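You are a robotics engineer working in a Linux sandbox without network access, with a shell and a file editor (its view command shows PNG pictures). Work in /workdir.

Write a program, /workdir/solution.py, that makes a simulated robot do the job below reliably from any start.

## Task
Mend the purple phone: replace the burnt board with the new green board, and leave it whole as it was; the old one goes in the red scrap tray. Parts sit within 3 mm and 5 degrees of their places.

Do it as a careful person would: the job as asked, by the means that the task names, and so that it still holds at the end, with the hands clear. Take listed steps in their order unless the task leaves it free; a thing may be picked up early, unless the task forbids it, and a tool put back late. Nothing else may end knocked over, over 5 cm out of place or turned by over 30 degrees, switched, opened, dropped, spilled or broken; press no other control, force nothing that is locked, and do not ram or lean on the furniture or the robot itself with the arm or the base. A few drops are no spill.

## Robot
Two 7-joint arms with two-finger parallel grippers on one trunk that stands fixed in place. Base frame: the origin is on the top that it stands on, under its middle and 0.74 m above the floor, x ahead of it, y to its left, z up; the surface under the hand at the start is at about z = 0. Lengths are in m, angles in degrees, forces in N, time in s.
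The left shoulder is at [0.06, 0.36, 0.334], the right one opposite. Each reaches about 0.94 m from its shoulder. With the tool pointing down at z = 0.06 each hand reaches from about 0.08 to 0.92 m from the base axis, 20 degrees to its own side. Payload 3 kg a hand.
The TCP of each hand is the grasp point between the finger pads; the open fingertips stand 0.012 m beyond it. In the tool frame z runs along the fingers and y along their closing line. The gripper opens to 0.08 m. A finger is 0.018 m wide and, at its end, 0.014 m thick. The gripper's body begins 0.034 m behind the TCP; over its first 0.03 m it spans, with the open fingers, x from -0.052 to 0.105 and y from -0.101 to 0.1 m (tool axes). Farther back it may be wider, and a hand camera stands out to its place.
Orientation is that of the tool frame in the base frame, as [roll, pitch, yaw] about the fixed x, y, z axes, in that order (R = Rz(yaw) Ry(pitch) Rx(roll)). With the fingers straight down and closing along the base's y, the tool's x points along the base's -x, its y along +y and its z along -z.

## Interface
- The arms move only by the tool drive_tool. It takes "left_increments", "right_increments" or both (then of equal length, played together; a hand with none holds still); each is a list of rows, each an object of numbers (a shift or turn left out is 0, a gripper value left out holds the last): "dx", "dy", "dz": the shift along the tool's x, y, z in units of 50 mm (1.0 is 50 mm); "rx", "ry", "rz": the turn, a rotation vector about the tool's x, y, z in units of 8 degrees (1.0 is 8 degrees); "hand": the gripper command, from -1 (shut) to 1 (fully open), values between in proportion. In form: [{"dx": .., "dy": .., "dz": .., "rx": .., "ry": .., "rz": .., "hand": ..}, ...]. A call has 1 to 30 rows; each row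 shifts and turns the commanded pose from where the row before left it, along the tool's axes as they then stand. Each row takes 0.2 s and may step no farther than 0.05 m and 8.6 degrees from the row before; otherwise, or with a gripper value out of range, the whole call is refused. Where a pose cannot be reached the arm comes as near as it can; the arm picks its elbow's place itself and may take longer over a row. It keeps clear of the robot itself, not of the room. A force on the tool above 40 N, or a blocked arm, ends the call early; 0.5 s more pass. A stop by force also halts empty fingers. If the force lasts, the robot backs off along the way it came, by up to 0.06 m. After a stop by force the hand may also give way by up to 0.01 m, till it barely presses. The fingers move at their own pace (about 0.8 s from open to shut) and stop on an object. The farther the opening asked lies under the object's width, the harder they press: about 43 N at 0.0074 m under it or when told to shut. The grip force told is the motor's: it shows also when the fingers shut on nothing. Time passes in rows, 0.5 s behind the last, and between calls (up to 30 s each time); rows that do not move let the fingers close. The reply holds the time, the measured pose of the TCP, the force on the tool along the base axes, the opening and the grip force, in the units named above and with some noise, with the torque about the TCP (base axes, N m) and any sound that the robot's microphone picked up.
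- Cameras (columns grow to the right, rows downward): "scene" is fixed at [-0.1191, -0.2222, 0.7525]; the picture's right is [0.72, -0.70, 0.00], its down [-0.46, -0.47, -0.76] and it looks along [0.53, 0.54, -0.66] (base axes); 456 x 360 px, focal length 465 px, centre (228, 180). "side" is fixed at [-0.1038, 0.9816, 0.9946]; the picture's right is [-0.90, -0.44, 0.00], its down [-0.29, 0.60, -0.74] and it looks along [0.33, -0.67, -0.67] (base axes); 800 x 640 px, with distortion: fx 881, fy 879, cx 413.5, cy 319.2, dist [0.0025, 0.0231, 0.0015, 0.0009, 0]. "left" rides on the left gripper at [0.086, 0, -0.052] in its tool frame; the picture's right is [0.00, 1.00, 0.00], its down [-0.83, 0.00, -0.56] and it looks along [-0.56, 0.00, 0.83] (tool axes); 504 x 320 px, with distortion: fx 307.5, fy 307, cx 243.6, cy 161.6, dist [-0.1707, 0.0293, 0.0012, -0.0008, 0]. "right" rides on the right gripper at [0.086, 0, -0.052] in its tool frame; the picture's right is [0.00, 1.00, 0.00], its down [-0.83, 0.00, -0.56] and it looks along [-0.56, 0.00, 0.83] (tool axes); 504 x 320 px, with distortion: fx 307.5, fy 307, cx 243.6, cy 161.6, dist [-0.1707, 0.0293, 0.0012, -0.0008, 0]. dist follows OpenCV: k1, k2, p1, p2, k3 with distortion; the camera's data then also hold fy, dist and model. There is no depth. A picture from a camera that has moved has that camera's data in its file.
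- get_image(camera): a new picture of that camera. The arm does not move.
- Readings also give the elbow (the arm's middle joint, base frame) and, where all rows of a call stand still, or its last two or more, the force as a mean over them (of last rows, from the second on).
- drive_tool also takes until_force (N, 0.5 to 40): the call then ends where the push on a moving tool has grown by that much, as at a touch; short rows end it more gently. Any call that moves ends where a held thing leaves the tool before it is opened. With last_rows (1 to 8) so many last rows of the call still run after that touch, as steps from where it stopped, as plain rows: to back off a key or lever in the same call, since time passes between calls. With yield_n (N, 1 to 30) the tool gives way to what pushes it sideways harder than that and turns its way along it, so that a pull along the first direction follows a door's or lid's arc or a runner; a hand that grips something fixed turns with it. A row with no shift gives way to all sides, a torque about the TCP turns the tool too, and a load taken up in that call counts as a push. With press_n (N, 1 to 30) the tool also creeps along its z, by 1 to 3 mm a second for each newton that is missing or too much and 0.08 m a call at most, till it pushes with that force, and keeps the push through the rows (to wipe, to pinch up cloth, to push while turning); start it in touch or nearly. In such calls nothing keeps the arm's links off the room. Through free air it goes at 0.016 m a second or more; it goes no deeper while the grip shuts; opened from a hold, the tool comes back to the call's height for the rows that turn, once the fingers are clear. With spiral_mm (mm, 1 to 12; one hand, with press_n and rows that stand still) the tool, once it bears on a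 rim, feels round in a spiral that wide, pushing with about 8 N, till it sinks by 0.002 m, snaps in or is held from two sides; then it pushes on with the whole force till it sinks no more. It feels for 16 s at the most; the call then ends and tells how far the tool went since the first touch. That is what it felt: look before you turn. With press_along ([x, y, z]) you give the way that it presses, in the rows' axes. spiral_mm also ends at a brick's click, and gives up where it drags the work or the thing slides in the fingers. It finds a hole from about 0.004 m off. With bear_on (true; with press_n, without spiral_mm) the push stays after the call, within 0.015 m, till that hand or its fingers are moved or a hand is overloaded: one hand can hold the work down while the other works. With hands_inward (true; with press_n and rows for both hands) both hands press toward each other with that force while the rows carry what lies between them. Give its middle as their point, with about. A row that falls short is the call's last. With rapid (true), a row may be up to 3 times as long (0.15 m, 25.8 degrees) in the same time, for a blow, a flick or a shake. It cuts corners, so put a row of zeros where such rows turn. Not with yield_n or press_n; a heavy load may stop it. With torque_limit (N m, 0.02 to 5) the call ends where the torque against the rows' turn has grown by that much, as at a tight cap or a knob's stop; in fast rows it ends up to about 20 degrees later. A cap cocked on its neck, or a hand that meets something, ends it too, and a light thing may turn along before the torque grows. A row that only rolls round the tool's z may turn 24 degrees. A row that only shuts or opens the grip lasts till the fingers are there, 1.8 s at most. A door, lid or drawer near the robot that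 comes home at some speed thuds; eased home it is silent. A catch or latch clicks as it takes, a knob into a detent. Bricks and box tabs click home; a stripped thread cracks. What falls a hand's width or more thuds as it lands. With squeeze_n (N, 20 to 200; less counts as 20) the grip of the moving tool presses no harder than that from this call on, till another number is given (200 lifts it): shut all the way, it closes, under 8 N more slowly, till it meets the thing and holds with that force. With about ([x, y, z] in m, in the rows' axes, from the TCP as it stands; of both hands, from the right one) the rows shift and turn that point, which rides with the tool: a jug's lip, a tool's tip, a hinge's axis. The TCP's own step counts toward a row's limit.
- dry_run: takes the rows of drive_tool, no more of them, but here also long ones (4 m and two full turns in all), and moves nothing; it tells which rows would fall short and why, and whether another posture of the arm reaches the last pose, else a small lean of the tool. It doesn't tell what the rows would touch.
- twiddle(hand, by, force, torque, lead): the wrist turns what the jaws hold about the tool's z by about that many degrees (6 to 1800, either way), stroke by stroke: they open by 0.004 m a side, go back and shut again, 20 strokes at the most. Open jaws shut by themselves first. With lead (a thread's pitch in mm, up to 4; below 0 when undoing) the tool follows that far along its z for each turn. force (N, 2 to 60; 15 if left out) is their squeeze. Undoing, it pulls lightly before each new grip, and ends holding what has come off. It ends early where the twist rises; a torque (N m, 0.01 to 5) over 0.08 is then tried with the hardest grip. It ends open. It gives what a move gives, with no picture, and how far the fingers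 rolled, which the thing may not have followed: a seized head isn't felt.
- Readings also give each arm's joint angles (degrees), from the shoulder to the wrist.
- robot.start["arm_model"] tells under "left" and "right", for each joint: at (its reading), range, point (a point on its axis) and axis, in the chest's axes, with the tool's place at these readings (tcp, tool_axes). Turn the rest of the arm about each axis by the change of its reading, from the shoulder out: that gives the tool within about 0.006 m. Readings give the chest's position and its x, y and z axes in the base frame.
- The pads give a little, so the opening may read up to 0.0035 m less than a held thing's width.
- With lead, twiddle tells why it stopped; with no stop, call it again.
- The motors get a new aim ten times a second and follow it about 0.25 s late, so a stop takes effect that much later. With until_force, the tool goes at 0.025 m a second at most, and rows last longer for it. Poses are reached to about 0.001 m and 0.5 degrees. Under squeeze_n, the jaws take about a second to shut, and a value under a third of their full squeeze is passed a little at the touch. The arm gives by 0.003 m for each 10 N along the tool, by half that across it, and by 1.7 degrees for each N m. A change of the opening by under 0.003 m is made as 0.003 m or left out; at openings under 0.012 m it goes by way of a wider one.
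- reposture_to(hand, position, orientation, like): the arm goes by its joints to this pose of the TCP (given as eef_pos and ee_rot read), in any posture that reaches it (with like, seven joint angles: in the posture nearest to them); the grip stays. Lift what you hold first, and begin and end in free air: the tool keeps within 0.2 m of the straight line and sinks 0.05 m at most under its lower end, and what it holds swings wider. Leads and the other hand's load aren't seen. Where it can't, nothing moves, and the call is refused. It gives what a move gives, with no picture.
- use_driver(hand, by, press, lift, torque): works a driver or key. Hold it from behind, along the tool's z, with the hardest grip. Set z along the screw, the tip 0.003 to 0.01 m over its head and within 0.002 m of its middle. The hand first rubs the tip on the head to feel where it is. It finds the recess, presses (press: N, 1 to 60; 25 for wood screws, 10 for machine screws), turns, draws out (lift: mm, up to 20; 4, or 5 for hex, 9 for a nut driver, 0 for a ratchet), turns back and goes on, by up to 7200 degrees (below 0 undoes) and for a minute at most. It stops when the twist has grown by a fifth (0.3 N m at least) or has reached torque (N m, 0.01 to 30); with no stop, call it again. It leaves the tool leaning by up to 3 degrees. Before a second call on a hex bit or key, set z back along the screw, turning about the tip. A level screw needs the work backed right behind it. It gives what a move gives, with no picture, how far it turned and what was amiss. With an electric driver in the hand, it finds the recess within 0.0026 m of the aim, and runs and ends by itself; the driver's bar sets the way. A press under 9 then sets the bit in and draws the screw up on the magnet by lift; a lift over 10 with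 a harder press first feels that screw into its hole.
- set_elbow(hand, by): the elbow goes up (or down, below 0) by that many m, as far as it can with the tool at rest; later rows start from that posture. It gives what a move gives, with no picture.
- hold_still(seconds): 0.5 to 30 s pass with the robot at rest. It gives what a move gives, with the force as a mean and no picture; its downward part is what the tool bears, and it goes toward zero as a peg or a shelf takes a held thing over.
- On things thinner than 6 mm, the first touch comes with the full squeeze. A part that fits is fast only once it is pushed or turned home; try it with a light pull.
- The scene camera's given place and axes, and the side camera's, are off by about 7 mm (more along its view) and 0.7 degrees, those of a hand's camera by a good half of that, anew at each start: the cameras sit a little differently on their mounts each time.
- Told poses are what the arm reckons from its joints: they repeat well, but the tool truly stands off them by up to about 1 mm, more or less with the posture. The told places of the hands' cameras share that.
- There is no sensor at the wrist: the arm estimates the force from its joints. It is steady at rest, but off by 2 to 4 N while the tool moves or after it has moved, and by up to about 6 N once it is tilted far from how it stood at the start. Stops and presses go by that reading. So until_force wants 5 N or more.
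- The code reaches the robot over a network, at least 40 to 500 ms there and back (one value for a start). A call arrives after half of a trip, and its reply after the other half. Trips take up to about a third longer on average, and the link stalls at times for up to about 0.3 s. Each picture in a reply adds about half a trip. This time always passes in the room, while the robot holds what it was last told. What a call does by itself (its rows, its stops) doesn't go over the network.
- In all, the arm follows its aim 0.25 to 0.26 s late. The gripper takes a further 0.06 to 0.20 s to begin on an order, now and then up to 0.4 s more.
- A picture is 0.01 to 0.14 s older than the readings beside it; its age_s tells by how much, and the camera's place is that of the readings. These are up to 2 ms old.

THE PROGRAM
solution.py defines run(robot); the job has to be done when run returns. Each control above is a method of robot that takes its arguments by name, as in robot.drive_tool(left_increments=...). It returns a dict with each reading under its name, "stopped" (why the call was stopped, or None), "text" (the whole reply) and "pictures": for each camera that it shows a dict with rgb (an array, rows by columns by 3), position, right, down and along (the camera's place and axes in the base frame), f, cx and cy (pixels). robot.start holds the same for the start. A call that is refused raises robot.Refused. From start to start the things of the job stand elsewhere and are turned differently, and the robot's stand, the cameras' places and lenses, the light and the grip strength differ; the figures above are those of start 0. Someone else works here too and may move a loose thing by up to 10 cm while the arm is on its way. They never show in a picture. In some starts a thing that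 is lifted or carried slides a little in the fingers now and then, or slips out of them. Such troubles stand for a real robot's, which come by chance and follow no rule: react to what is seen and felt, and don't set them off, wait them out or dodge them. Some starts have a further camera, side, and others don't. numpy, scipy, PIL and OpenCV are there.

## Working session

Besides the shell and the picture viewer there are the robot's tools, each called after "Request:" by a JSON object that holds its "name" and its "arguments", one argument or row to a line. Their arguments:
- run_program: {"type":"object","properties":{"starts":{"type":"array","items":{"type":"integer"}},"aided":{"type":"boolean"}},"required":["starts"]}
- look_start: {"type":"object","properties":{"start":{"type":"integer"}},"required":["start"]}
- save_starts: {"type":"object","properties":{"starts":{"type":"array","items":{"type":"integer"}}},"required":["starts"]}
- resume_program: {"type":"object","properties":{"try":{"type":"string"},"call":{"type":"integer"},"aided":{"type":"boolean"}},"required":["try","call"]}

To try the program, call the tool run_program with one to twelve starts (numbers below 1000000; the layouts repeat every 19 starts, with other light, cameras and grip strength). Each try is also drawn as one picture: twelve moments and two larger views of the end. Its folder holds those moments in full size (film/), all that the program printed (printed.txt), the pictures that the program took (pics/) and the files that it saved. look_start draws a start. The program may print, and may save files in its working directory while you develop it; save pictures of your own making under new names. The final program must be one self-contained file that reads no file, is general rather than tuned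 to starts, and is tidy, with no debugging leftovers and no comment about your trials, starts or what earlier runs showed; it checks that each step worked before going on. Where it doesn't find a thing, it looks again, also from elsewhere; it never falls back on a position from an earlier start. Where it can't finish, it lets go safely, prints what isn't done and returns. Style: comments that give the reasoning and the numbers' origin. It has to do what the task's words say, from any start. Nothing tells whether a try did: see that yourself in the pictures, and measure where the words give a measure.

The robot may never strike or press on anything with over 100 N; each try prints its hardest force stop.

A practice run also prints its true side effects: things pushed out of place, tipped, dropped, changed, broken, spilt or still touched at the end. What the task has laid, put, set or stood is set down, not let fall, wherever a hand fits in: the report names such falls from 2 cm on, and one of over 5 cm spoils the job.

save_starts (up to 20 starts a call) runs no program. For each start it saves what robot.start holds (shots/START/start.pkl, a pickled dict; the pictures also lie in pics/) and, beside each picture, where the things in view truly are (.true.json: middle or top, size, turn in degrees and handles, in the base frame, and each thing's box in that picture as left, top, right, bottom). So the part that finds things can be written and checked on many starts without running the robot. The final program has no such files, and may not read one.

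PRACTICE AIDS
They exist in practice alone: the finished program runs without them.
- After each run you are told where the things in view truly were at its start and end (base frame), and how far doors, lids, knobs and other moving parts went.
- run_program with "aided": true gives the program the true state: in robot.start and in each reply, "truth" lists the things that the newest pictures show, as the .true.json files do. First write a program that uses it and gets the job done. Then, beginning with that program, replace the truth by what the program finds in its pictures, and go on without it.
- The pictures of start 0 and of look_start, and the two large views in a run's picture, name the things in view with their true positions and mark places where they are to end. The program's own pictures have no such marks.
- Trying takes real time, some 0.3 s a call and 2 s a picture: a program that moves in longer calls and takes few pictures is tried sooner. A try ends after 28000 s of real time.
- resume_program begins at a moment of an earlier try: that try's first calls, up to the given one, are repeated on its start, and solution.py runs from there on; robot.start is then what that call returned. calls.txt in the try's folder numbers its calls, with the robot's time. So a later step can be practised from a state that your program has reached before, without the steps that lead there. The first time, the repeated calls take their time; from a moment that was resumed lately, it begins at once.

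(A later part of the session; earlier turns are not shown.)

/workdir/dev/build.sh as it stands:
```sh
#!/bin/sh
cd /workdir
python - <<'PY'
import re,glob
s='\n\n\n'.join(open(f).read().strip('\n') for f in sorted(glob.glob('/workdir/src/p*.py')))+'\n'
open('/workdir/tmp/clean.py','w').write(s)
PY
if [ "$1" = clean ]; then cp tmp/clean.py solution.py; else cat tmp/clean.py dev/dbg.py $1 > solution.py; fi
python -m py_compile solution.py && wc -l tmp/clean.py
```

```bash
cd /workdir; sed -n 1,330p src/p5_job.py
```

```text
# ------------------------------------------------------------------------------------------- job

CARRY = 0.044  # a carried part's underside: 4 mm over the whole phone, and under 5 cm over the mat
HOVER = 0.052  # the empty hand's lowest point: 12 mm over the phone
SUPPORTS = (0.0, 0.0135, 0.034)  # the mat, the board's rest or the holder's base, the open phone
GRIP = 40  # N; the pull that frees a part is borne by the pads' friction alone
CELL = 0.005  # the grain of the plan of the mat
SLOPE = 1.4  # the leaflet behind the mat leans back at 54 degrees

# Poses (x, y, z, yaw, lean) that together show the bench between the robot and the leaflet.
SURVEY = ((0.35, 0.12, 0.32, 0, 35), (0.30, 0.22, 0.24, 0, 30), (0.33, -0.04, 0.24, 0, 25))
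# Two lower poses round a place, from which even the speaker is 14 px wide. Their rays cross at 25
# degrees, and both show 0.14 by 0.2 m.
SEARCH_LOOKS = ((0.025, -0.035, 0.11, 0, 25), (-0.01, 0.035, 0.11, 0, 10))
SEARCH_PLACES = list(itertools.product((0.27, 0.39), (-0.18, -0.05, 0.08, 0.21, 0.34)))
# Poses over the phone that differ enough to tell the camera's shifts from its turns.
CALIBRATION = ((-0.03, 0, 0.13, 0, 0), (0.03, 0, 0.12, 0, 25),
               (-0.03, 0, 0.09, -30, 0), (-0.03, 0, 0.09, 30, 0))


class Thing:
    def __init__(self, name, shape):
        self.name, self.shape = name, shape
        self.frame = None  # where it was last seen


class Part(Thing):
    """A part of the phone. Its numbers are given in mm.

    home is its seat's x and z in the holder's frame, and spot the x from the robot and the y from the
    holder at which it is best laid aside. grasp and pull are the TCP's x and z in its own frame: at z = 13.6 the
    fingertips end 1.2 mm above its underside, and so above the phone's rim.
    """

    def __init__(self, name, shape, home, spot, grasp=(0, 13.6), pull=None):
        super().__init__(name, shape)
        self.spot, self.home = np.multiply(spot, MM), level(home[0] * MM, 0, home[1] * MM)
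        self.grasp, self.pull = (down(x * MM, 0, z * MM) for x, z in (grasp, pull or grasp))
        self.seated = True

    def middle(self):
        """The middle of its top."""
        x0, x1, _, _ = self.shape.bounds()
        return np.array([(x0 + x1) / 2, 0, self.shape.top])

    def width(self, grasp):
        x0, x1, y0, y1, _ = self.shape.blocks[0]
        return y1 - y0 if abs(grasp[1, 1]) > 0.7 else x1 - x0

    def grasps(self):
        """Ways to grip it, as (cost, kind, grasp): its own grasp turned, leaned, rolled and slid.

        A turn by 90 degrees grips it by its ends. The costs are on the scale of bite().
        """
        x0, x1, *_ = self.shape.blocks[0]
        for turn, lean, roll, slide in itertools.product(
                (0, 180, 90, 270), (0, 15, 25, -15), (0, 12, -12), (0, 5, -5, 18, -18)):
            width = self.width(level(0, 0, 0, turn))
            if width < 0.07:
                x = (x0 + x1) / 2 if turn % 180 else self.grasp[0, 3]
                z = self.grasp[2, 3] - TIP - width / 2 * np.sin(np.radians(abs(roll)))
                tips = level(x, 0, z, turn) @ pose((slide * MM, 0, 0), (roll, 0, 0))
                cost = (turn != 0) + (turn == 270) + abs(lean) / 40 + abs(roll) / 12 + min(abs(slide), 7) / 7
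                yield cost, (turn, lean), tips @ down(0, 0, 0, 0, lean) @ up(-TIP)

    def bite(self, grasp):
        """How deep, in mm, the worse of the two pads holds it, as a mean over its best 5 mm."""
        x0, x1, y0, y1, top = self.shape.blocks[0]
        sides = np.array([1, -1]) * (self.width(grasp) / 2 - 2 * MM)
        x, y, z = apply(grasp, grid(np.arange(-9, 10) * MM, sides, TIP)).T
        depth = np.clip(top - z, 0, top) * ((x0 < x) & (x < x1) & (y0 < y) & (y < y1))
        return np.sort(depth)[:, -5:].mean(1).min() / MM


class Job:
    def __init__(self, robot):
        self.robot, self.hand = robot, Hand(robot, "right")
        self.told_mount = inv(self.hand.tool) @ camera_frame(robot.start["pictures"]["right"])
        self.mount = self.told_mount
        self.survey = []  # the first wide views
        self.plan = self.bare = None  # points on the bench, and which of them show bare mat
        self.leaflet = np.inf  # the x of its foot
        self.held, self.hold = None, None  # the part in the hand, and its frame in the tool's
        self.hold_seen = False
        self.failed = []  # the tool's poses in grasps that did not work

        self.holder = Thing("phone", draw_phone())
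        self.tray = Thing("scrap tray", draw_tray())
        self.rest = Thing("board's rest", draw_rest())
        # The spots leave room round each part, and no part is carried over another.
        self.cover = Part("back cover", draw_cover(), (0, 30), (385, -215))
        # The pads are twice as wide as the speaker, so they grip it off its middle: clear of the
        # battery's guides when pulling, and clear of the board's blocks when putting it in.
        self.covering = [
            self.cover,
            Part("aerial", draw_aerial(), (-49, 31), (315, -122), (0, 14)),
            Part("battery", draw_battery(), (-6, 32), (392, -122), (0, 13.3)),
            Part("speaker", draw_speaker(), (-43.5, 32), (268, -120), (4, 13.5), (-2.5, 12.9))]
        self.old = Part("burnt board", draw_board("brown", "gold", "black"), (-51, 31), (200, 0))
        self.new = Part("new board", draw_board("green", "silver", "silver"), (-51, 31), (200, 0))
        self.new.seated = False
        self.parts = self.covering + [self.old, self.new]

    # ----- looking

    def look(self):
        picture = self.hand.call("get_image", camera="right")["pictures"]["right"]
        tool = camera_frame(picture) @ inv(self.told_mount)
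        return View(picture, tool, self.hand.gap, self.mount)

    def look_from(self, place):
        self.hand.travel(place)
        return self.look()

    def mat(self):
        """The mat's height as the arm reckons it."""
        return 0.0 if self.holder.frame is None else self.holder.frame[2, 3]

    def accept(self, view, thing, fits, least):
        """Takes the best fit that has the thing's colour as its frame, if it agrees well enough."""
        for frame, score in sorted(fits, key=score_of, reverse=True):
            mistaken = thing is self.old and colour_fits(view, self.new.shape, frame)
            mistaken |= frame[0, 3] > self.leaflet  # it has drawings of the parts
            if score >= least and colour_fits(view, thing.shape, frame) and not mistaken:
                thing.frame = frame
                return score
        return 0.0

    def see(self, view, thing, least=0.0):
        """Measures a thing near where it is expected. Returns the agreement, or 0 if it's not there."""
        fit = track(view, thing.shape, thing.frame, LYING)
        return self.accept(view, thing, [fit], max(thing.shape.fair, least))

    def sight(self, view, thing):
        """Finds a thing that may have been moved: in this view, or else from elsewhere."""
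        score = self.see(view, thing)
        if score < SURE:
            fits = level_fits([view], thing.shape, thing.frame, 0.11)
            if not self.accept(view, thing, fits, max(SURE, score + 0.1)) and not score:
                self.hunt(thing)

    def hunt(self, thing):
        """Looks for a thing from over its last place, then from ever farther, in pairs of views."""
        x, y = SURVEY[0][:2] if thing.frame is None else thing.frame[:2, 3]
        places = [(np.clip(x, 0.24, 0.40), y)]
        places += sorted(SEARCH_PLACES, key=lambda place: np.hypot(place[0] - x, place[1] - y))
        if not self.held:
            self.hand.grip(0.08)  # takes the fingers out of the picture's middle
        best = 0.0
        for place in places:
            looks = [level(*place) @ down(*look) for look in SEARCH_LOOKS]
            if self.hand.reaches(*looks):
                views = [self.look_from(look) for look in looks]
                arounds = [level(*place, self.mat() + height) for height in SUPPORTS]
                if isinstance(thing, Part):
                    self.see(views[0], self.holder, SURE)  # whatever went wrong may have shifted it
                    fits = free_fits(views, thing.shape, arounds, 0.11)
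                else:
                    fits = level_fits(views, thing.shape, arounds[0], 0.11)
                best = self.accept(views[0], thing, fits, max(best, 0.66)) or best
                if best >= 0.75:
                    return
        if not best:  # a poorer fit is used only when no place shows a good one
            raise Stuck(f"the {thing.name} was not found")

    def seat(self, part):
        return self.holder.frame @ part.home

    def placed(self):
        """All things with their frames."""
        things = [(thing, thing.frame) for thing in (self.holder, self.tray, self.rest)]
        things += [(part, self.seat(part) if part.seated else part.frame) for part in self.parts]
        return [(thing, frame) for thing, frame in things if frame is not None]

    def measure_hold(self, view):
        """Sees how the held part sits in the fingers, where it may have slid or swung."""
        part = self.held
        part.frame = view.tool @ self.hold
        fits = [track(view, part.shape, part.frame, HELD)]
        if fits[0][1] < SURE:
            frame, score = track(view, part.shape, part.frame, ASKEW)
            fits.append((frame, score - 0.1))
        self.hold_seen = self.accept(view, part, fits, part.shape.fair) > 0
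        self.hold = inv(view.tool) @ part.frame

    # ----- getting ready

    def get_ready(self):
        """Moves the left hand aside, calibrates the right camera and finds the three things."""
        Hand(self.robot, "left").travel(down(0.33, 0.66, 0.36))
        self.hand.square_up()
        self.survey = [self.look_from(down(*place)) for place in SURVEY]
        self.set_mount(mount_from_fingers(self.survey, self.told_mount))
        self.find(self.holder)
        self.calibrate()
        self.map_mat()
        self.find(self.tray)
        self.find(self.new, SUPPORTS[1])
        if self.new.frame[2, 3] > self.mat() + SUPPORTS[1] / 2:
            self.rest.frame = at_height(self.new.frame, self.mat())

    def set_mount(self, mount):
        self.mount = mount
        for view in self.survey:
            view.set_mount(mount)

    def map_mat(self):
        """Notes where the first views show bare mat, and how far back it reaches beside the phone."""
        self.plan = grid(np.arange(0.14, 0.56, CELL), np.arange(-0.35, 0.4, CELL), self.mat())
        blue = np.any([view.shows(self.plan) & has_hue(view.colours(self.plan), COLOURS["blue"])
                       for view in self.survey], 0)
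        self.bare = cv2.medianBlur(blue.astype(np.uint8), 3)  # drops the mat's printed lines
        beside = np.abs(self.plan[0, :, 1] - self.holder.frame[1, 3] + 0.14) < 0.07
        ends = (self.plan[..., 0] * self.bare).max(0)[beside]
        self.leaflet = max(np.percentile(ends, 10), self.holder.frame[0, 3] + 0.11)

    def find(self, thing, height=0.0):
        for view, place in zip(self.survey, SURVEY):
            around = level(place[0] - 0.04, place[1], self.mat() + height)
            if self.accept(view, thing, level_fits([view], thing.shape, around, place[2]), 0.75):
                return
        self.hunt(thing)

    def calibrate(self):
        holder = self.holder
        for _ in range(3):
            views = [self.look_from(holder.frame @ down(*place)) for place in CALIBRATION]
            mount, frame, score = mount_from_phone(views, self.mount, holder.shape, holder.frame)
            if score >= SURE and colour_fits(views[0], self.cover.shape, frame @ self.cover.home):
                self.set_mount(mount)
                holder.frame = frame
                return
            self.hunt(holder)
        raise Stuck("the phone could not be measured")

    # ----- taking a part

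    def take(self, part):
        """Grips a part wherever it is, and lifts it to the carrying height."""
        hand = self.hand
        for _ in range(5):
            grasp = self.approach(part)
            if grasp is not None:
                break
        else:
            raise Trouble("it does not stay where it was seen")
        catches = hand.open_catches
        hand.grip(max(part.width(grasp) - 0.02, 0), squeeze_n=GRIP)
        if not -0.003 < hand.gap - part.width(grasp) < 0.004:  # the pads give by about 1 mm
            self.failed.append(hand.tool)
            raise Trouble(f"the fingers closed to {hand.gap / MM:.0f} mm")
        hand.held_gap = hand.gap
        self.held, self.hold = part, inv(grasp)
        if self.in_seat(part):
            self.pull(part, catches)
        else:
            hand.move(up(max(self.mat() + CARRY - part.frame[2, 3], 0.008)) @ hand.aim, step=0.01)
        self.rise(CARRY)
        self.measure_hold(self.look())

    def in_seat(self, part):
        return part.seated or close_to(part.frame, self.seat(part), 0.003, 5)

    def approach(self, part):
        """Brings the open fingers round a part. Returns the grasp, or None if it needs another go."""
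        hand = self.hand

        def measure(look_for):
            """The holder is a surer guide to a seated part than the part's own edges."""
            view = self.look()
            found = look_for(view, self.holder if part.seated else part)
            if part.seated:
                part.frame = self.seat(part)
            return view, found

        part.frame = self.seat(part) if part.seated else part.frame
        grasp, room = self.choose_grasp(part)
        hand.grip(part.width(grasp) + room if room else 0.08)
        hand.travel(self.above(part.frame @ grasp))
        view, _ = measure(self.sight)
        if self.over_tray(part):
            self.sight(view, self.tray)
        grasp, room = self.choose_grasp(part)
        goal = part.frame @ grasp
        if not close_to(hand.tool, self.above(goal), 0.008, 10):
            return None
        if not room:
            self.drag(part, goal)
            self.hunt(part)
            return None
        if abs(hand.gap - part.width(grasp) - room) > 0.003:
            hand.grip(part.width(grasp) + room)
        for back, step in ((0.012, 0.004), (0.005, 0.002), (0, 0.001)):
            if hand.move(goal @ up(-back), step=step, trust=0.8, until_force=8):
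                grasp = grasp @ up((inv(goal) @ hand.tool)[2, 3])  # it ends higher up
                break
        _, there = measure(self.see)
        deep = close_to(hand.tool, goal, 0.002, 3) or not part.seated and part.bite(grasp) > 2
        if (there or not part.seated) and deep and close_to(hand.tool, part.frame @ grasp, 0.002, 3):
            return grasp
        self.failed.append(goal)
        raise Trouble("the fingers did not get round it")

    def raised(self, tool, height):
        """That pose of the tool, raised if need be till the whole hand is so high over the mat."""
        lowest = apply(tool, hand_points(0.06, 0.02))[:, 2].min()
        return up(max(self.mat() + height - lowest, 0)) @ tool

    def above(self, goal):
        return self.raised(goal @ up(-0.02), HOVER)

    def rise(self, height):
        self.hand.rise(self.raised(self.hand.tool, height)[2, 3])

    def clearance(self, points):
        """How far the lowest of these points stays above all that is known to lie under it."""
        least = np.min(points[:, 2] - np.maximum(self.mat(), SLOPE * (points[:, 0] - self.leaflet)))
        for thing, frame in self.placed():
            x, y, z = apply(inv(frame), points).T
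            for x0, x1, y0, y1, top in thing.shape.blocks:
                least = np.min(z[(x0 < x) & (x < x1) & (y0 < y) & (y < y1)] - top, initial=least)
        return least

    def choose_grasp(self, part):
        """The best grasp that the arm reaches, and the room by which the fingers open for it.

        Each is raised till the hand clears its surroundings, and must then still bite 2.5 mm deep.
        If none does, the room is 0 and the grasp is the place of the shut fingers on the part.
        """
```

```bash
cd /workdir; sed -n '331,$p' src/p5_job.py
```

```text
        choices = [(-9, "pull", part.pull, 0.015)] if self.in_seat(part) else []
        for (cost, kind, grasp), room in itertools.product(part.grasps(), (0.015, 0.007)):
            points = hand_points(part.width(grasp), room)
            for _ in range(3):
                tool = part.frame @ grasp
                clear = self.clearance(apply(tool, points))
                if clear > 0.3 * MM or part.bite(grasp) < 2.5:
                    break
                grasp = grasp @ up(clear - 0.7 * MM)
            if clear > 0.3 * MM and part.bite(grasp) > 2.5:
                cost += abs(yaw_of(tool)) / 120 + tilt_of(tool) / 50 + (room < 0.01)
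                cost += cramp(apply(tool, WRIST)) / 0.04 + 2 * wrist_at_limit(tool)
                cost += sum(close_to(tool, other, 0.012, 35) for other in self.failed)
                choices.append((cost - min(part.bite(grasp), 3.5), kind, grasp, room))
        for yaw in (0, 90):
            tool = down(*apply(part.frame, part.middle()), yaw)
            tool = up(-self.clearance(apply(tool, hand_points(0, 0)))) @ tool
            choices.append((9, yaw, inv(part.frame) @ tool, 0))
        tried = set()
        for _, kind, grasp, room in sorted(choices, key=lambda choice: choice[0]):
            goal = part.frame @ grasp
            if kind not in tried and self.hand.reaches(self.above(goal), goal):
                return grasp, room
            tried.add(kind)
        raise Stuck(f"the {part.name} is out of reach")

    def drag(self, part, touch):
        """Slides a part that leaves the fingers no room into the open, under the shut fingertips."""
        hand = self.hand
        target = self.tray.frame if self.over_tray(part) else self.free_spot(part, touch[:2, 3])
        way = (target - touch)[:2, 3]
        way *= min(1, 0.04 / (norm(way) + MM))
        hand.grip(0.0)
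        hand.lower(touch, 0.008)
        rest = hand.force
        for _ in range(8):  # in strokes that keep the push at 8 N, as a leaning part sinks
            push = (hand.force - rest)[2]
            hand.move(level(*way / 8, (push - 8) * 0.3 * MM) @ hand.aim, step=0.0015, trust=0)
        self.rise(HOVER)

    def pull(self, part, catches):
        """Pulls a part out of its catch. While that holds, the arm's give keeps it short of its aim.

        The holder's near end lifts at 14 N, and a catch may take a little more. Short tugs, ever
        harder, then add the holder's inertia to its weight.
        """
        hand, start = self.hand, self.hand.aim
        self.holder.shape = draw_holder()
        try:
            for tug in (0, 0.04, 0.05, 0.07, 0.09):
                if tug:
                    hand.drive([{"dz": -tug / 0.05}, {"dz": (tug + 0.002) / 0.05}], rapid=True)
                    hand.aim = up(-0.002) @ hand.aim
                hand.move(up(0.01) @ start, step=0.001, trust=0)
                if hand.aim[2, 3] - hand.tool[2, 3] < 0.003 and hand.force[2] > -8:
                    part.seated = False
                    return
        finally:
            part.seated &= hand.open_catches <= catches  # it may pop and then leave the fingers
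        hand.move(up(0.001) @ start, step=0.001, trust=0)
        self.release(0.015)
        raise Trouble("it did not come off")

    # ----- putting a part down

    def carry(self, frame):
        """Carries the held part low to over that frame, and looks how it sits by then."""
        goal = at_height(frame, self.mat() + CARRY) @ inv(self.hold)
        self.hand.travel(self.raised(goal, CARRY), step=0.02)
        view = self.look()
        self.measure_hold(view)
        return view

    def release(self, room):
        """Opens to room more than the held part's width, and rises."""
        hand, part, width = self.hand, self.held, self.hand.gap + MM
        part.frame, self.held = hand.tool @ self.hold, None
        hand.grip(width + 0.006)  # the first step frees it without a jerk
        if room > 0.006:
            hand.grip(width + room)
        hand.aim = hand.tool
        self.rise(HOVER)

    def set_down(self, frame, room):
        """Lowers the held part till it touches at that frame, lets go, and sees where it lies."""
        part = self.held
        self.hand.lower(frame @ inv(self.hold), 0.005)
        self.release(room)
        part.frame = frame
        self.sight(self.look(), part)

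    def free_spot(self, part, wish, reach=0.02):
        """The bare mat nearest to the place wished for that has room for the part and the fingers.

        reach is how far it has to stay from the leaflet's foot, for the hand's sake.
        """
        empty = np.ones_like(self.bare)
        for other, frame in self.placed():
            x, y, _ = np.moveaxis(apply(inv(frame), self.plan), -1, 0)
            for x0, x1, y0, y1, _ in other.shape.blocks if other is not part else ():
                empty[(x0 < x) & (x < x1) & (y0 < y) & (y < y1)] = 0
        free = self.plan[..., 0] < self.leaflet - reach - 0.015
        free &= norm(self.plan[..., :2] - SHOULDERS[1], axis=-1) > 0.26  # the left arm's base
        x0, x1, _, y1 = part.shape.bounds()
        # An open finger stands out by 0.022 m.
        for area, margins in ((self.bare, (0.005, 0.005)), (empty, (0.024, 0.03))):
            cells = 2 * (np.add((max(-x0, x1), y1), margins) // CELL).astype(int) + 1
            free &= cv2.erode(area, np.ones(cells, np.uint8), borderValue=0) > 0
        if not free.any():
            raise Stuck(f"there is no room on the mat for the {part.name}")
        spots = self.plan[free]
        return level(*spots[np.argmin(norm(spots[:, :2] - wish, axis=1) + 10 * cramp(spots))])

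    def lay_aside(self, part):
        turn = level(0, 0, 0, 45 * wrist_at_limit(inv(self.hold)))
        x, _, z = apply(turn @ inv(self.hold), hand_points(0.06, 0.02)).T
        wish = part.spot + (0, self.holder.frame[1, 3])
        spot = self.free_spot(part, wish, np.max(x - z / SLOPE)) @ turn
        self.carry(spot)
        self.set_down(spot, 0.012)

    def scrap(self, part):
        """Lays the part in the tray, with the fingers closing along the tray's length."""
        tray = self.tray
        for _ in range(4):
            expected = tray.frame
            place = self.place_in_tray()
            self.sight(self.carry(place), tray)
            if close_to(expected, tray.frame, 0.008, 10):
                self.set_down(self.place_in_tray(), 0.006)
                break
        if self.held or not self.in_tray(part):
            raise Trouble("it is not in the tray")

    def place_in_tray(self):
        """The tray's floor is 4 mm up, and a board's middle lies 7 mm ahead of its origin."""
        places = [self.tray.frame @ level(0, 0, 0.004, turn) @ level(-0.007, 0) for turn in (0, 180)]
        for place in sorted(places, key=lambda place: abs(yaw_of(place @ inv(self.hold)))):
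            goal = place @ inv(self.hold)
            if self.hand.reaches(up(CARRY - 0.004) @ goal, goal):
                return place
        raise Trouble("the tray is out of reach")

    def in_tray(self, part):
        """Whether a board lies on the tray's floor."""
        return self.over_tray(part) and part.frame[2, 3] < self.mat() + 0.008 and tilt_of(part.frame) < 12

    def over_tray(self, part):
        x0, x1, y0, y1 = self.tray.shape.bounds()
        x, y, _ = apply(inv(self.tray.frame) @ part.frame, part.middle())
        return x0 < x < x1 and y0 < y < y1

    # ----- putting a part in

    def insert(self, part):
        """Lines the held part up with its seat, lowers it in and presses it home."""
        hand = self.hand
        if not any(other.seated for other in self.parts):
            hand.open_catches = self.empty_seats(part) + 1  # whatever was heard so far
        if not self.line_up(part):
            self.lay_aside(part)
            raise Trouble("it has to be gripped anew")
        goal = self.seat(part) @ inv(self.hold)
        hand.lower(goal, 0.002)
        if hand.tool[2, 3] - goal[2, 3] < 0.0035:  # any higher, it rests on a rim
            hand.press(24, self.empty_seats(part))  # any harder, it would slide in the fingers
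        self.release(0.012)
        self.press_home(part)

    def line_up(self, part):
        """Brings the held part to 9 mm over its seat. Returns False if it is not held well enough.

        Part and holder are measured in the same picture, so the camera's errors cancel.
        """
        hand = self.hand
        if self.held_well():
            self.sight(self.carry(self.seat(part)), self.holder)
        if not self.held_well():
            return False
        hand.travel(up(0.013) @ self.seat(part) @ inv(self.hold), step=0.02)
        for _ in range(3):
            hand.move(up(0.009) @ self.seat(part) @ inv(self.hold), step=0.004, trust=0.8)
            view = self.look()
            self.measure_hold(view)
            if not self.see(view, self.holder):
                raise Trouble("the phone is not where it was")
            if not self.held_well() or close_to(part.frame, up(0.009) @ self.seat(part), 0.002, 1.5):
                break
        return self.held_well()

    def held_well(self):
        """With another grasp, the fingers might meet the phone before the part is in."""
        return self.hold_seen and close_to(inv(self.hold), self.held.grasp, 0.003, 4)

    def empty_seats(self, part):
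        """The catches that are to stay open once this part is in."""
        return sum(not other.seated for other in self.covering + [self.new] if other is not part)

    def press_home(self, part):
        """Checks a part that was put in, and presses on it with shut fingers till it has snapped."""
        hand = self.hand
        for presses in range(4):
            view = self.look()
            self.sight(view, self.holder)
            part.frame = self.seat(part)
            if not self.see(view, part) or not close_to(part.frame, self.seat(part), 0.003, 3):
                raise Trouble("it does not lie in its seat")
            if hand.open_catches <= self.empty_seats(part):
                part.seated = True
                return
            if presses < 3:
                hand.grip(0.0)
                top = self.seat(part) @ down(0, 0, part.shape.blocks[0][4] + TIP)
                hand.travel(up(0.009) @ top)
                hand.lower(top, 0.006)
                hand.press(30, self.empty_seats(part))
                hand.rise(hand.tool[2, 3] + 0.016)
                hand.aim = hand.tool
                hand.grip(0.07)
                hand.travel(self.above(top))
        raise Trouble("it was not heard to snap in")

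    # ----- the whole job

    def shift(self, part, put):
        """Takes a part and puts it somewhere. After any trouble it goes on from where the part is."""
        for attempt in range(7):
            try:
                if self.held is None:
                    if self.hand.joints[2] < -20:  # the elbow has swung over to the left
                        self.hand.square_up()
                    if attempt and not part.seated:
                        self.hunt(part)
                        if part is self.old and self.in_tray(part):
                            return  # it has fallen where it belongs
                    self.take(part)
                put(part)
                return
            except (Trouble, self.robot.Refused) as trouble:
                print(f"{part.name}: {trouble}; trying again")
                self.back_off()
        raise Stuck(f"the {part.name} could not be handled")

    def back_off(self):
        """Rises after a trouble, with open fingers unless they still hold the part."""
        hand = self.hand
        if self.held and not hand.held_gap:
            lost = hand.tool @ self.hold
            self.held.frame, self.held = level(*lost[:2, 3], self.mat(), yaw_of(lost)), None
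        if not self.held:
            hand.grip(hand.gap + 0.006)
        self.rise(HOVER)

    def steps(self):
        """Off in the reverse of the leaflet's order, and on again in its order."""
        steps = [("find the phone, the tray and the new board", self.get_ready)]
        steps += [(f"take off the {part.name}", partial(self.shift, part, self.lay_aside))
                  for part in self.covering]
        steps += [("put the burnt board in the scrap tray", partial(self.shift, self.old, self.scrap))]
        steps += [(f"put in the {part.name}", partial(self.shift, part, self.insert))
                  for part in [self.new] + self.covering[::-1]]
        return steps

    def leave(self):
        """Takes the hand away. What it still holds is first lowered till it touches."""
        hand = self.hand
        if hand.held_gap:
            hand.move(at_height(hand.aim, self.mat() + TIP), step=0.001, trust=0, until_force=8)
        hand.grip(hand.gap + 0.006)
        hand.rise(0.2)


def run(robot):
    job = Job(robot)
    steps = job.steps()
    try:
        while steps:
            steps[0][1]()
            steps.pop(0)
    except (Stuck, Trouble, robot.Refused) as reason:
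        print(f"Stopped: {reason}. Not done: {'; '.join(name for name, _ in steps)}.")
    else:
        print("The phone is whole with its new board, and the burnt one is in the scrap tray.")
    try:
        job.leave()
    except (Trouble, robot.Refused) as reason:
        print(f"The hand could not be taken away: {reason}.")
```

```bash
cd /workdir; dev/build.sh; cp -r src tmp/src_v3; cat dev/l2.sh dev/lg.sh dev/q.py dev/show.py; ls runs | tail -20
```

```text
1366 tmp/clean.py
#!/bin/sh
# l2.sh run from to [width]: log between two times, without failed search fits
awk -v a=$2 -v b=$3 '{t=$1+0; if (t>0) T=t} T>=a && T<=b' /workdir/runs/$1/log.txt | grep -vE "search [a-z ]* -0\.|see phone (1.00|0.9)" | sed 's/stopped in row [0-9]* (right hand): //; s/the force on the tool changed by as much as was asked; the/touch/; s/take\/approach\/measure//; s/take\/approach//; s/ d \[[^]]*\]//; s/  */ /g' | uniq | cut -c1-${4:-165}
#!/bin/sh
# lg.sh run pattern before after
sed 's/stopped in row [0-9]* (right hand): //; s/the force on the tool changed by as much as was asked; the/touch/' /workdir/runs/$1/log.txt | grep -E -B${3:-5} -A${4:-8} "${2:-trying again|Stopped}" | cut -c1-${5:-210}
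import pickle,sys,numpy as np
np.set_printoptions(precision=0,suppress=True,linewidth=200)
exec(open('/workdir/src/p1_frames.py').read())
thr=float(sys.argv[1])
for run in sys.argv[2:]:
    Q=pickle.load(open('/workdir/runs/%s/q.pkl'%run,'rb')); print('==',run)
    for a,b in zip(Q,Q[1:]):
        d=norm((b[3]-a[3])[:3,3]); dq=np.subtract(b[4],a[4])
        slow=b[1]=='drive_tool' and d<0.014 and norm(spin_of(inv(a[3])@b[3]))<2
        excess=abs(dq).max()-d/MM*0.25
        if slow and excess>thr: print('%.0f'%b[0],'/'.join(b[2][-2:]),b[3][:3,3]/MM,'r%.0f'%(np.hypot(b[3][0,3]-0.06,b[3][1,3]+0.36)/MM),'yaw%.0f'%yaw_of(b[3]),'d%.1f'%(d/MM),'rows',b[5],np.array(b[4]),'dq',np.round(dq))
# show.py scale cols run:n[,n..] ...  -> tmp/a.png with the last fit of each thing drawn
exec(open('/workdir/dev/off.py').read())
scale=float(sys.argv[1]); ims=[]
for a in sys.argv[3:]:
    run,ns=a.split(':'); V=logged(run)
    for n in ns.split(','):
        v=V[int(n)]; im=canvas(v,scale)
        for name,fr in {f[0]:f[2] for f in v.rec['fits']}.items():
            if fr is not None: overlay(v,SHAPES[KEY[name]],fr,scale,im)
        cv2.putText(im,'%s #%s %s'%(run,n,'/'.join(v.rec['who'])),(5,18),0,0.6,(0,255,255),2); ims.append(im)
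cv2.imwrite('/workdir/tmp/a.png',tile(ims,int(sys.argv[2])))
025_start132
025_start133
026_start130
026_start131
026_start132
026_start134
027_start134
028_start134
028_start135
028_start136
029_start131
029_start137
029_start138
029_start139
029_start140
029_start141
030_start131
030_start134
030_start138
030_start140
```

Request:
{"name": "run_program", "arguments": {
  "starts": [152,153,154,155,156,157,158,159,160,161],
  "aided": true
}}

```text
start 152: the program ran to its end; ended at 350 s after 288 calls; force stops 0; side effects: none; picture: runs/031_start152/film.png
truly, at the start (base frame, m): new green board middle [0.239, 0.234, 0.016], turned -79.0 degrees; purple back cover middle [0.325, 0.1, 0.035], turned -90.0 degrees; scrap top [0.38, 0.255, 0.004], turned -90.0 degrees; leaflet middle [0.582, 0.171, 0.133], turned -93.0 degrees; clamped phone middle [0.329, 0.1, 0.019], turned -90.0 degrees; red scrap tray middle [0.38, 0.255, 0.01], turned -90.0 degrees; green battery cell middle [0.362, -0.305, 0.013], turned -90.0 degrees
truly, at the end (base frame, m): new green board middle [0.281, 0.099, 0.034], turned -90.0 degrees; purple back cover middle [0.325, 0.1, 0.035], turned -90.0 degrees; burnt board middle [0.381, 0.255, 0.007], turned -90.0 degrees; scrap top [0.38, 0.256, 0.004], turned -90.0 degrees; clamped phone middle [0.329, 0.1, 0.019], turned -90.0 degrees; port board rest middle [0.237, 0.234, 0.007], turned -79.0 degrees; red scrap tray middle [0.38, 0.256, 0.01], turned -90.0 degrees; leaflet middle [0.582, 0.171, 0.133], turned -93.0 degrees; green battery cell middle [0.324, -0.305, 0.013], turned -90.0 degrees; green battery cell middle [0.362, -0.305, 0.013], turned -90.0 degrees; white cell rest middle [0.305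, -0.305, 0.003], turned -90.0 degrees; green battery cell middle [0.248, -0.305, 0.013], turned -90.0 degrees
345 s: OK

start 153: the program ran to its end; ended at 424 s after 341 calls; force stops 0; side effects: none; picture: runs/031_start153/film.png
truly, at the start (base frame, m): new green board middle [0.255, 0.213, 0.016], turned -77.0 degrees; purple back cover middle [0.325, 0.05, 0.035], turned -90.0 degrees; scrap top [0.38, 0.205, 0.004], turned -90.0 degrees; leaflet middle [0.562, -0.013, 0.133], turned -86.0 degrees; red scrap tray middle [0.38, 0.205, 0.01], turned -90.0 degrees; clamped phone middle [0.329, 0.05, 0.019], turned -90.0 degrees; port board rest middle [0.253, 0.212, 0.007], turned -77.0 degrees; green battery cell middle [0.362, -0.355, 0.013], turned -90.0 degrees
truly, at the end (base frame, m): new green board middle [0.281, 0.049, 0.034], turned -90.0 degrees; purple back cover middle [0.325, 0.049, 0.035], turned -90.0 degrees; burnt board middle [0.379, 0.205, 0.007], turned -90.0 degrees; scrap top [0.38, 0.206, 0.004], turned -90.0 degrees; clamped phone middle [0.329, 0.049, 0.019], turned -90.0 degrees; red scrap tray middle [0.38, 0.206, 0.01], turned -90.0 degrees; port board rest middle [0.253, 0.212, 0.007], turned -77.0 degrees; leaflet middle [0.562, -0.013, 0.133], turned -86.0 degrees; green battery cell middle [0.324, -0.355, 0.013], turned -90.0 degrees; green battery cell middle [0.362, -0.355, 0.013], turned -90.0 degrees; white cell rest middle [0.305, -0.355, 0.003], turned -90.0 degrees
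230 s: speaker: it does not lie in its seat
333 s: aerial: it does not lie in its seat
419 s: OK

start 154: the program ran to its end; ended at 470 s after 341 calls; force stops 0; side effects: none; picture: runs/031_start154/film.png
truly, at the start (base frame, m): new green board middle [0.246, 0.309, 0.016], turned -95.0 degrees; purple back cover middle [0.325, 0.15, 0.035], turned -90.0 degrees; scrap top [0.38, 0.305, 0.004], turned -90.0 degrees; leaflet middle [0.591, 0.198, 0.133], turned -95.0 degrees; red scrap tray middle [0.38, 0.305, 0.01], turned -90.0 degrees; clamped phone middle [0.329, 0.15, 0.019], turned -90.0 degrees; port board rest middle [0.243, 0.309, 0.007], turned -95.0 degrees
truly, at the end (base frame, m): new green board middle [0.28, 0.148, 0.034], turned -89.0 degrees; purple back cover middle [0.324, 0.149, 0.035], turned -89.0 degrees; burnt board middle [0.38, 0.305, 0.007], turned -90.0 degrees; scrap top [0.38, 0.306, 0.004], turned -90.0 degrees; clamped phone middle [0.328, 0.149, 0.019], turned -89.0 degrees; red scrap tray middle [0.38, 0.306, 0.01], turned -90.0 degrees; port board rest middle [0.243, 0.309, 0.007], turned -95.0 degrees; leaflet middle [0.591, 0.198, 0.133], turned -95.0 degrees; green battery cell middle [0.324, -0.255, 0.013], turned -90.0 degrees; green battery cell middle [0.286, -0.255, 0.013], turned -90.0 degrees; green battery cell middle [0.362, -0.255, 0.013], turned -90.0 degrees; white cell rest middle [0.305, -0.255, 0.003], turned -90.0 degrees
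220 s: new board: it has to be gripped anew
465 s: OK

start 155: the program ran to its end; ended at 393 s after 351 calls; force stops 0; side effects: none; picture: runs/031_start155/film.png
truly, at the start (base frame, m): new green board middle [0.234, 0.17, 0.016], turned -102.0 degrees; purple back cover middle [0.325, 0.05, 0.035], turned -90.0 degrees; scrap top [0.38, 0.205, 0.004], turned -90.0 degrees; leaflet middle [0.564, 0.005, 0.133], turned -97.0 degrees; red scrap tray middle [0.38, 0.205, 0.01], turned -90.0 degrees; port board rest middle [0.232, 0.171, 0.007], turned -102.0 degrees; clamped phone middle [0.329, 0.05, 0.019], turned -90.0 degrees
truly, at the end (base frame, m): new green board middle [0.281, 0.05, 0.034], turned -89.0 degrees; purple back cover middle [0.325, 0.05, 0.035], turned -90.0 degrees; burnt board middle [0.381, 0.203, 0.007], turned -90.0 degrees; scrap top [0.38, 0.202, 0.004], turned -90.0 degrees; clamped phone middle [0.329, 0.05, 0.019], turned -90.0 degrees; port board rest middle [0.232, 0.171, 0.007], turned -102.0 degrees; red scrap tray middle [0.38, 0.202, 0.01], turned -90.0 degrees; leaflet middle [0.564, 0.005, 0.133], turned -97.0 degrees; green battery cell middle [0.324, -0.355, 0.013], turned -90.0 degrees; green battery cell middle [0.286, -0.355, 0.013], turned -90.0 degrees; green battery cell middle [0.362, -0.355, 0.013], turned -90.0 degrees; white cell rest middle [0.305, -0.355, 0.003], turned -90.0 degrees
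283 s: battery: it has to be gripped anew
388 s: OK

start 156: the program ran to its end; ended at 381 s after 276 calls; force stops 0; side effects: none; picture: runs/031_start156/film.png
truly, at the start (base frame, m): new green board middle [0.312, 0.245, 0.016], turned -60.0 degrees; purple back cover middle [0.325, 0.05, 0.035], turned -90.0 degrees; scrap top [0.165, 0.187, 0.004], turned 65.0 degrees; leaflet middle [0.561, 0.027, 0.133], turned -88.0 degrees; port board rest middle [0.31, 0.244, 0.007], turned -60.0 degrees; clamped phone middle [0.329, 0.05, 0.019], turned -90.0 degrees; green battery cell middle [0.362, -0.355, 0.013], turned -90.0 degrees
truly, at the end (base frame, m): new green board middle [0.28, 0.048, 0.034], turned -90.0 degrees; purple back cover middle [0.324, 0.049, 0.035], turned -90.0 degrees; burnt board middle [0.166, 0.186, 0.007], turned -115.0 degrees; scrap top [0.165, 0.187, 0.004], turned 65.0 degrees; clamped phone middle [0.328, 0.049, 0.019], turned -90.0 degrees; leaflet middle [0.561, 0.027, 0.133], turned -88.0 degrees; port board rest middle [0.31, 0.244, 0.007], turned -60.0 degrees; red scrap tray middle [0.165, 0.187, 0.01], turned 65.0 degrees; green battery cell middle [0.324, -0.355, 0.013], turned -90.0 degrees; green battery cell middle [0.286, -0.355, 0.013], turned -90.0 degrees; green battery cell middle [0.362, -0.355, 0.013], turned -90.0 degrees; white cell rest middle [0.305, -0.355, 0.003], turned -90.0 degrees; green battery cell middle [0.248, -0.355, 0.013], turned -90.0 degrees
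376 s: OK

start 157: the program ran to its end; ended at 385 s after 293 calls; force stops 0; side effects: none; picture: runs/031_start157/film.png
truly, at the start (base frame, m): new green board middle [0.271, 0.258, 0.016], turned -74.0 degrees; purple back cover middle [0.325, 0.05, 0.035], turned -90.0 degrees; scrap top [0.38, 0.205, 0.004], turned -90.0 degrees; leaflet middle [0.595, 0.101, 0.133], turned -82.0 degrees; red scrap tray middle [0.38, 0.205, 0.01], turned -90.0 degrees; port board rest middle [0.269, 0.257, 0.007], turned -74.0 degrees; clamped phone middle [0.329, 0.05, 0.019], turned -90.0 degrees; green battery cell middle [0.362, -0.355, 0.013], turned -90.0 degrees
truly, at the end (base frame, m): new green board middle [0.281, 0.049, 0.034], turned -90.0 degrees; purple back cover middle [0.325, 0.05, 0.035], turned -90.0 degrees; burnt board middle [0.38, 0.205, 0.007], turned -90.0 degrees; scrap top [0.38, 0.206, 0.004], turned -90.0 degrees; clamped phone middle [0.329, 0.05, 0.019], turned -90.0 degrees; red scrap tray middle [0.38, 0.206, 0.01], turned -90.0 degrees; port board rest middle [0.269, 0.257, 0.007], turned -74.0 degrees; leaflet middle [0.595, 0.101, 0.133], turned -82.0 degrees; green battery cell middle [0.324, -0.355, 0.013], turned -90.0 degrees; green battery cell middle [0.286, -0.355, 0.013], turned -90.0 degrees; green battery cell middle [0.362, -0.355, 0.013], turned -90.0 degrees; white cell rest middle [0.305, -0.355, 0.003], turned -90.0 degrees; green battery cell middle [0.248, -0.355, 0.013], turned -90.0 degrees
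380 s: OK

start 158: the program ran to its end; ended at 439 s after 313 calls; force stops 0; side effects: none; picture: runs/031_start158/film.png
truly, at the start (base frame, m): new green board middle [0.292, 0.257, 0.016], turned -103.0 degrees; purple back cover middle [0.325, 0.05, 0.035], turned -90.0 degrees; scrap top [0.38, 0.205, 0.004], turned -90.0 degrees; leaflet middle [0.581, 0.138, 0.133], turned -86.0 degrees; red scrap tray middle [0.38, 0.205, 0.01], turned -90.0 degrees; clamped phone middle [0.329, 0.05, 0.019], turned -90.0 degrees; port board rest middle [0.29, 0.257, 0.007], turned -103.0 degrees
truly, at the end (base frame, m): new green board middle [0.279, 0.049, 0.034], turned -89.0 degrees; purple back cover middle [0.323, 0.049, 0.035], turned -90.0 degrees; burnt board middle [0.38, 0.206, 0.007], turned -90.0 degrees; scrap top [0.38, 0.205, 0.004], turned -90.0 degrees; clamped phone middle [0.327, 0.049, 0.019], turned -90.0 degrees; red scrap tray middle [0.38, 0.205, 0.01], turned -90.0 degrees; port board rest middle [0.29, 0.257, 0.007], turned -103.0 degrees; leaflet middle [0.581, 0.138, 0.133], turned -86.0 degrees; green battery cell middle [0.324, -0.355, 0.013], turned -90.0 degrees; green battery cell middle [0.286, -0.355, 0.013], turned -90.0 degrees; green battery cell middle [0.362, -0.355, 0.013], turned -90.0 degrees; white cell rest middle [0.305, -0.355, 0.003], turned -90.0 degrees; green battery cell middle [0.248, -0.355, 0.013], turned -90.0 degrees
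433 s: OK

start 159: the program ran to its end; ended at 392 s after 294 calls; force stops 0; side effects: none; picture: runs/031_start159/film.png
truly, at the start (base frame, m): new green board middle [0.231, 0.19, 0.016], turned -52.0 degrees; purple back cover middle [0.325, 0.05, 0.035], turned -90.0 degrees; scrap top [0.38, 0.205, 0.004], turned -90.0 degrees; leaflet middle [0.571, -0.005, 0.133], turned -84.0 degrees; red scrap tray middle [0.38, 0.205, 0.01], turned -90.0 degrees; clamped phone middle [0.329, 0.05, 0.019], turned -90.0 degrees
truly, at the end (base frame, m): new green board middle [0.28, 0.049, 0.034], turned -89.0 degrees; purple back cover middle [0.324, 0.049, 0.035], turned -89.0 degrees; burnt board middle [0.38, 0.205, 0.007], turned -90.0 degrees; scrap top [0.38, 0.206, 0.004], turned -90.0 degrees; clamped phone middle [0.328, 0.049, 0.019], turned -89.0 degrees; red scrap tray middle [0.38, 0.206, 0.01], turned -90.0 degrees; port board rest middle [0.229, 0.188, 0.007], turned -52.0 degrees; leaflet middle [0.571, -0.005, 0.133], turned -84.0 degrees; green battery cell middle [0.324, -0.355, 0.013], turned -90.0 degrees; green battery cell middle [0.286, -0.355, 0.013], turned -90.0 degrees; green battery cell middle [0.362, -0.355, 0.013], turned -90.0 degrees; white cell rest middle [0.305, -0.355, 0.003], turned -90.0 degrees; green battery cell middle [0.248, -0.355, 0.013], turned -90.0 degrees
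386 s: OK

start 160: the program ran to its end; ended at 320 s after 297 calls; force stops 0; side effects: none; picture: runs/031_start160/film.png
truly, at the start (base frame, m): new green board middle [0.248, 0.197, 0.016], turned -56.0 degrees; purple back cover middle [0.325, 0.05, 0.035], turned -90.0 degrees; scrap top [0.38, 0.205, 0.004], turned -90.0 degrees; leaflet middle [0.583, -0.022, 0.133], turned -84.0 degrees; red scrap tray middle [0.38, 0.205, 0.01], turned -90.0 degrees
truly, at the end (base frame, m): new green board middle [0.278, 0.049, 0.034], turned -90.0 degrees; purple back cover middle [0.322, 0.05, 0.035], turned -90.0 degrees; burnt board middle [0.381, 0.207, 0.007], turned -90.0 degrees; scrap top [0.38, 0.206, 0.004], turned -90.0 degrees; clamped phone middle [0.326, 0.05, 0.019], turned -90.0 degrees; port board rest middle [0.246, 0.196, 0.007], turned -56.0 degrees; red scrap tray middle [0.38, 0.206, 0.01], turned -90.0 degrees; leaflet middle [0.583, -0.022, 0.133], turned -84.0 degrees; green battery cell middle [0.324, -0.355, 0.013], turned -90.0 degrees; green battery cell middle [0.286, -0.355, 0.013], turned -90.0 degrees; green battery cell middle [0.362, -0.355, 0.013], turned -90.0 degrees; white cell rest middle [0.305, -0.355, 0.003], turned -90.0 degrees; green battery cell middle [0.248, -0.355, 0.013], turned -90.0 degrees
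316 s: OK

start 161: the program ran to its end; ended at 310 s after 292 calls; force stops 0; side effects: none; picture: runs/031_start161/film.png
truly, at the start (base frame, m): new green board middle [0.258, 0.213, 0.016], turned -67.0 degrees; purple back cover middle [0.325, 0.05, 0.035], turned -90.0 degrees; scrap top [0.38, 0.205, 0.004], turned -90.0 degrees; leaflet middle [0.58, 0.109, 0.133], turned -88.0 degrees; red scrap tray middle [0.38, 0.205, 0.01], turned -90.0 degrees; port board rest middle [0.255, 0.212, 0.007], turned -67.0 degrees; clamped phone middle [0.329, 0.05, 0.019], turned -90.0 degrees
truly, at the end (base frame, m): new green board middle [0.281, 0.049, 0.034], turned -90.0 degrees; purple back cover middle [0.325, 0.049, 0.035], turned -89.0 degrees; burnt board middle [0.38, 0.205, 0.007], turned -90.0 degrees; scrap top [0.381, 0.206, 0.004], turned -90.0 degrees; clamped phone middle [0.329, 0.049, 0.019], turned -90.0 degrees; red scrap tray middle [0.381, 0.206, 0.01], turned -90.0 degrees; port board rest middle [0.255, 0.212, 0.007], turned -67.0 degrees; leaflet middle [0.58, 0.109, 0.133], turned -88.0 degrees; green battery cell middle [0.362, -0.355, 0.013], turned -90.0 degrees; white cell rest middle [0.305, -0.355, 0.003], turned -90.0 degrees
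306 s: OK
```

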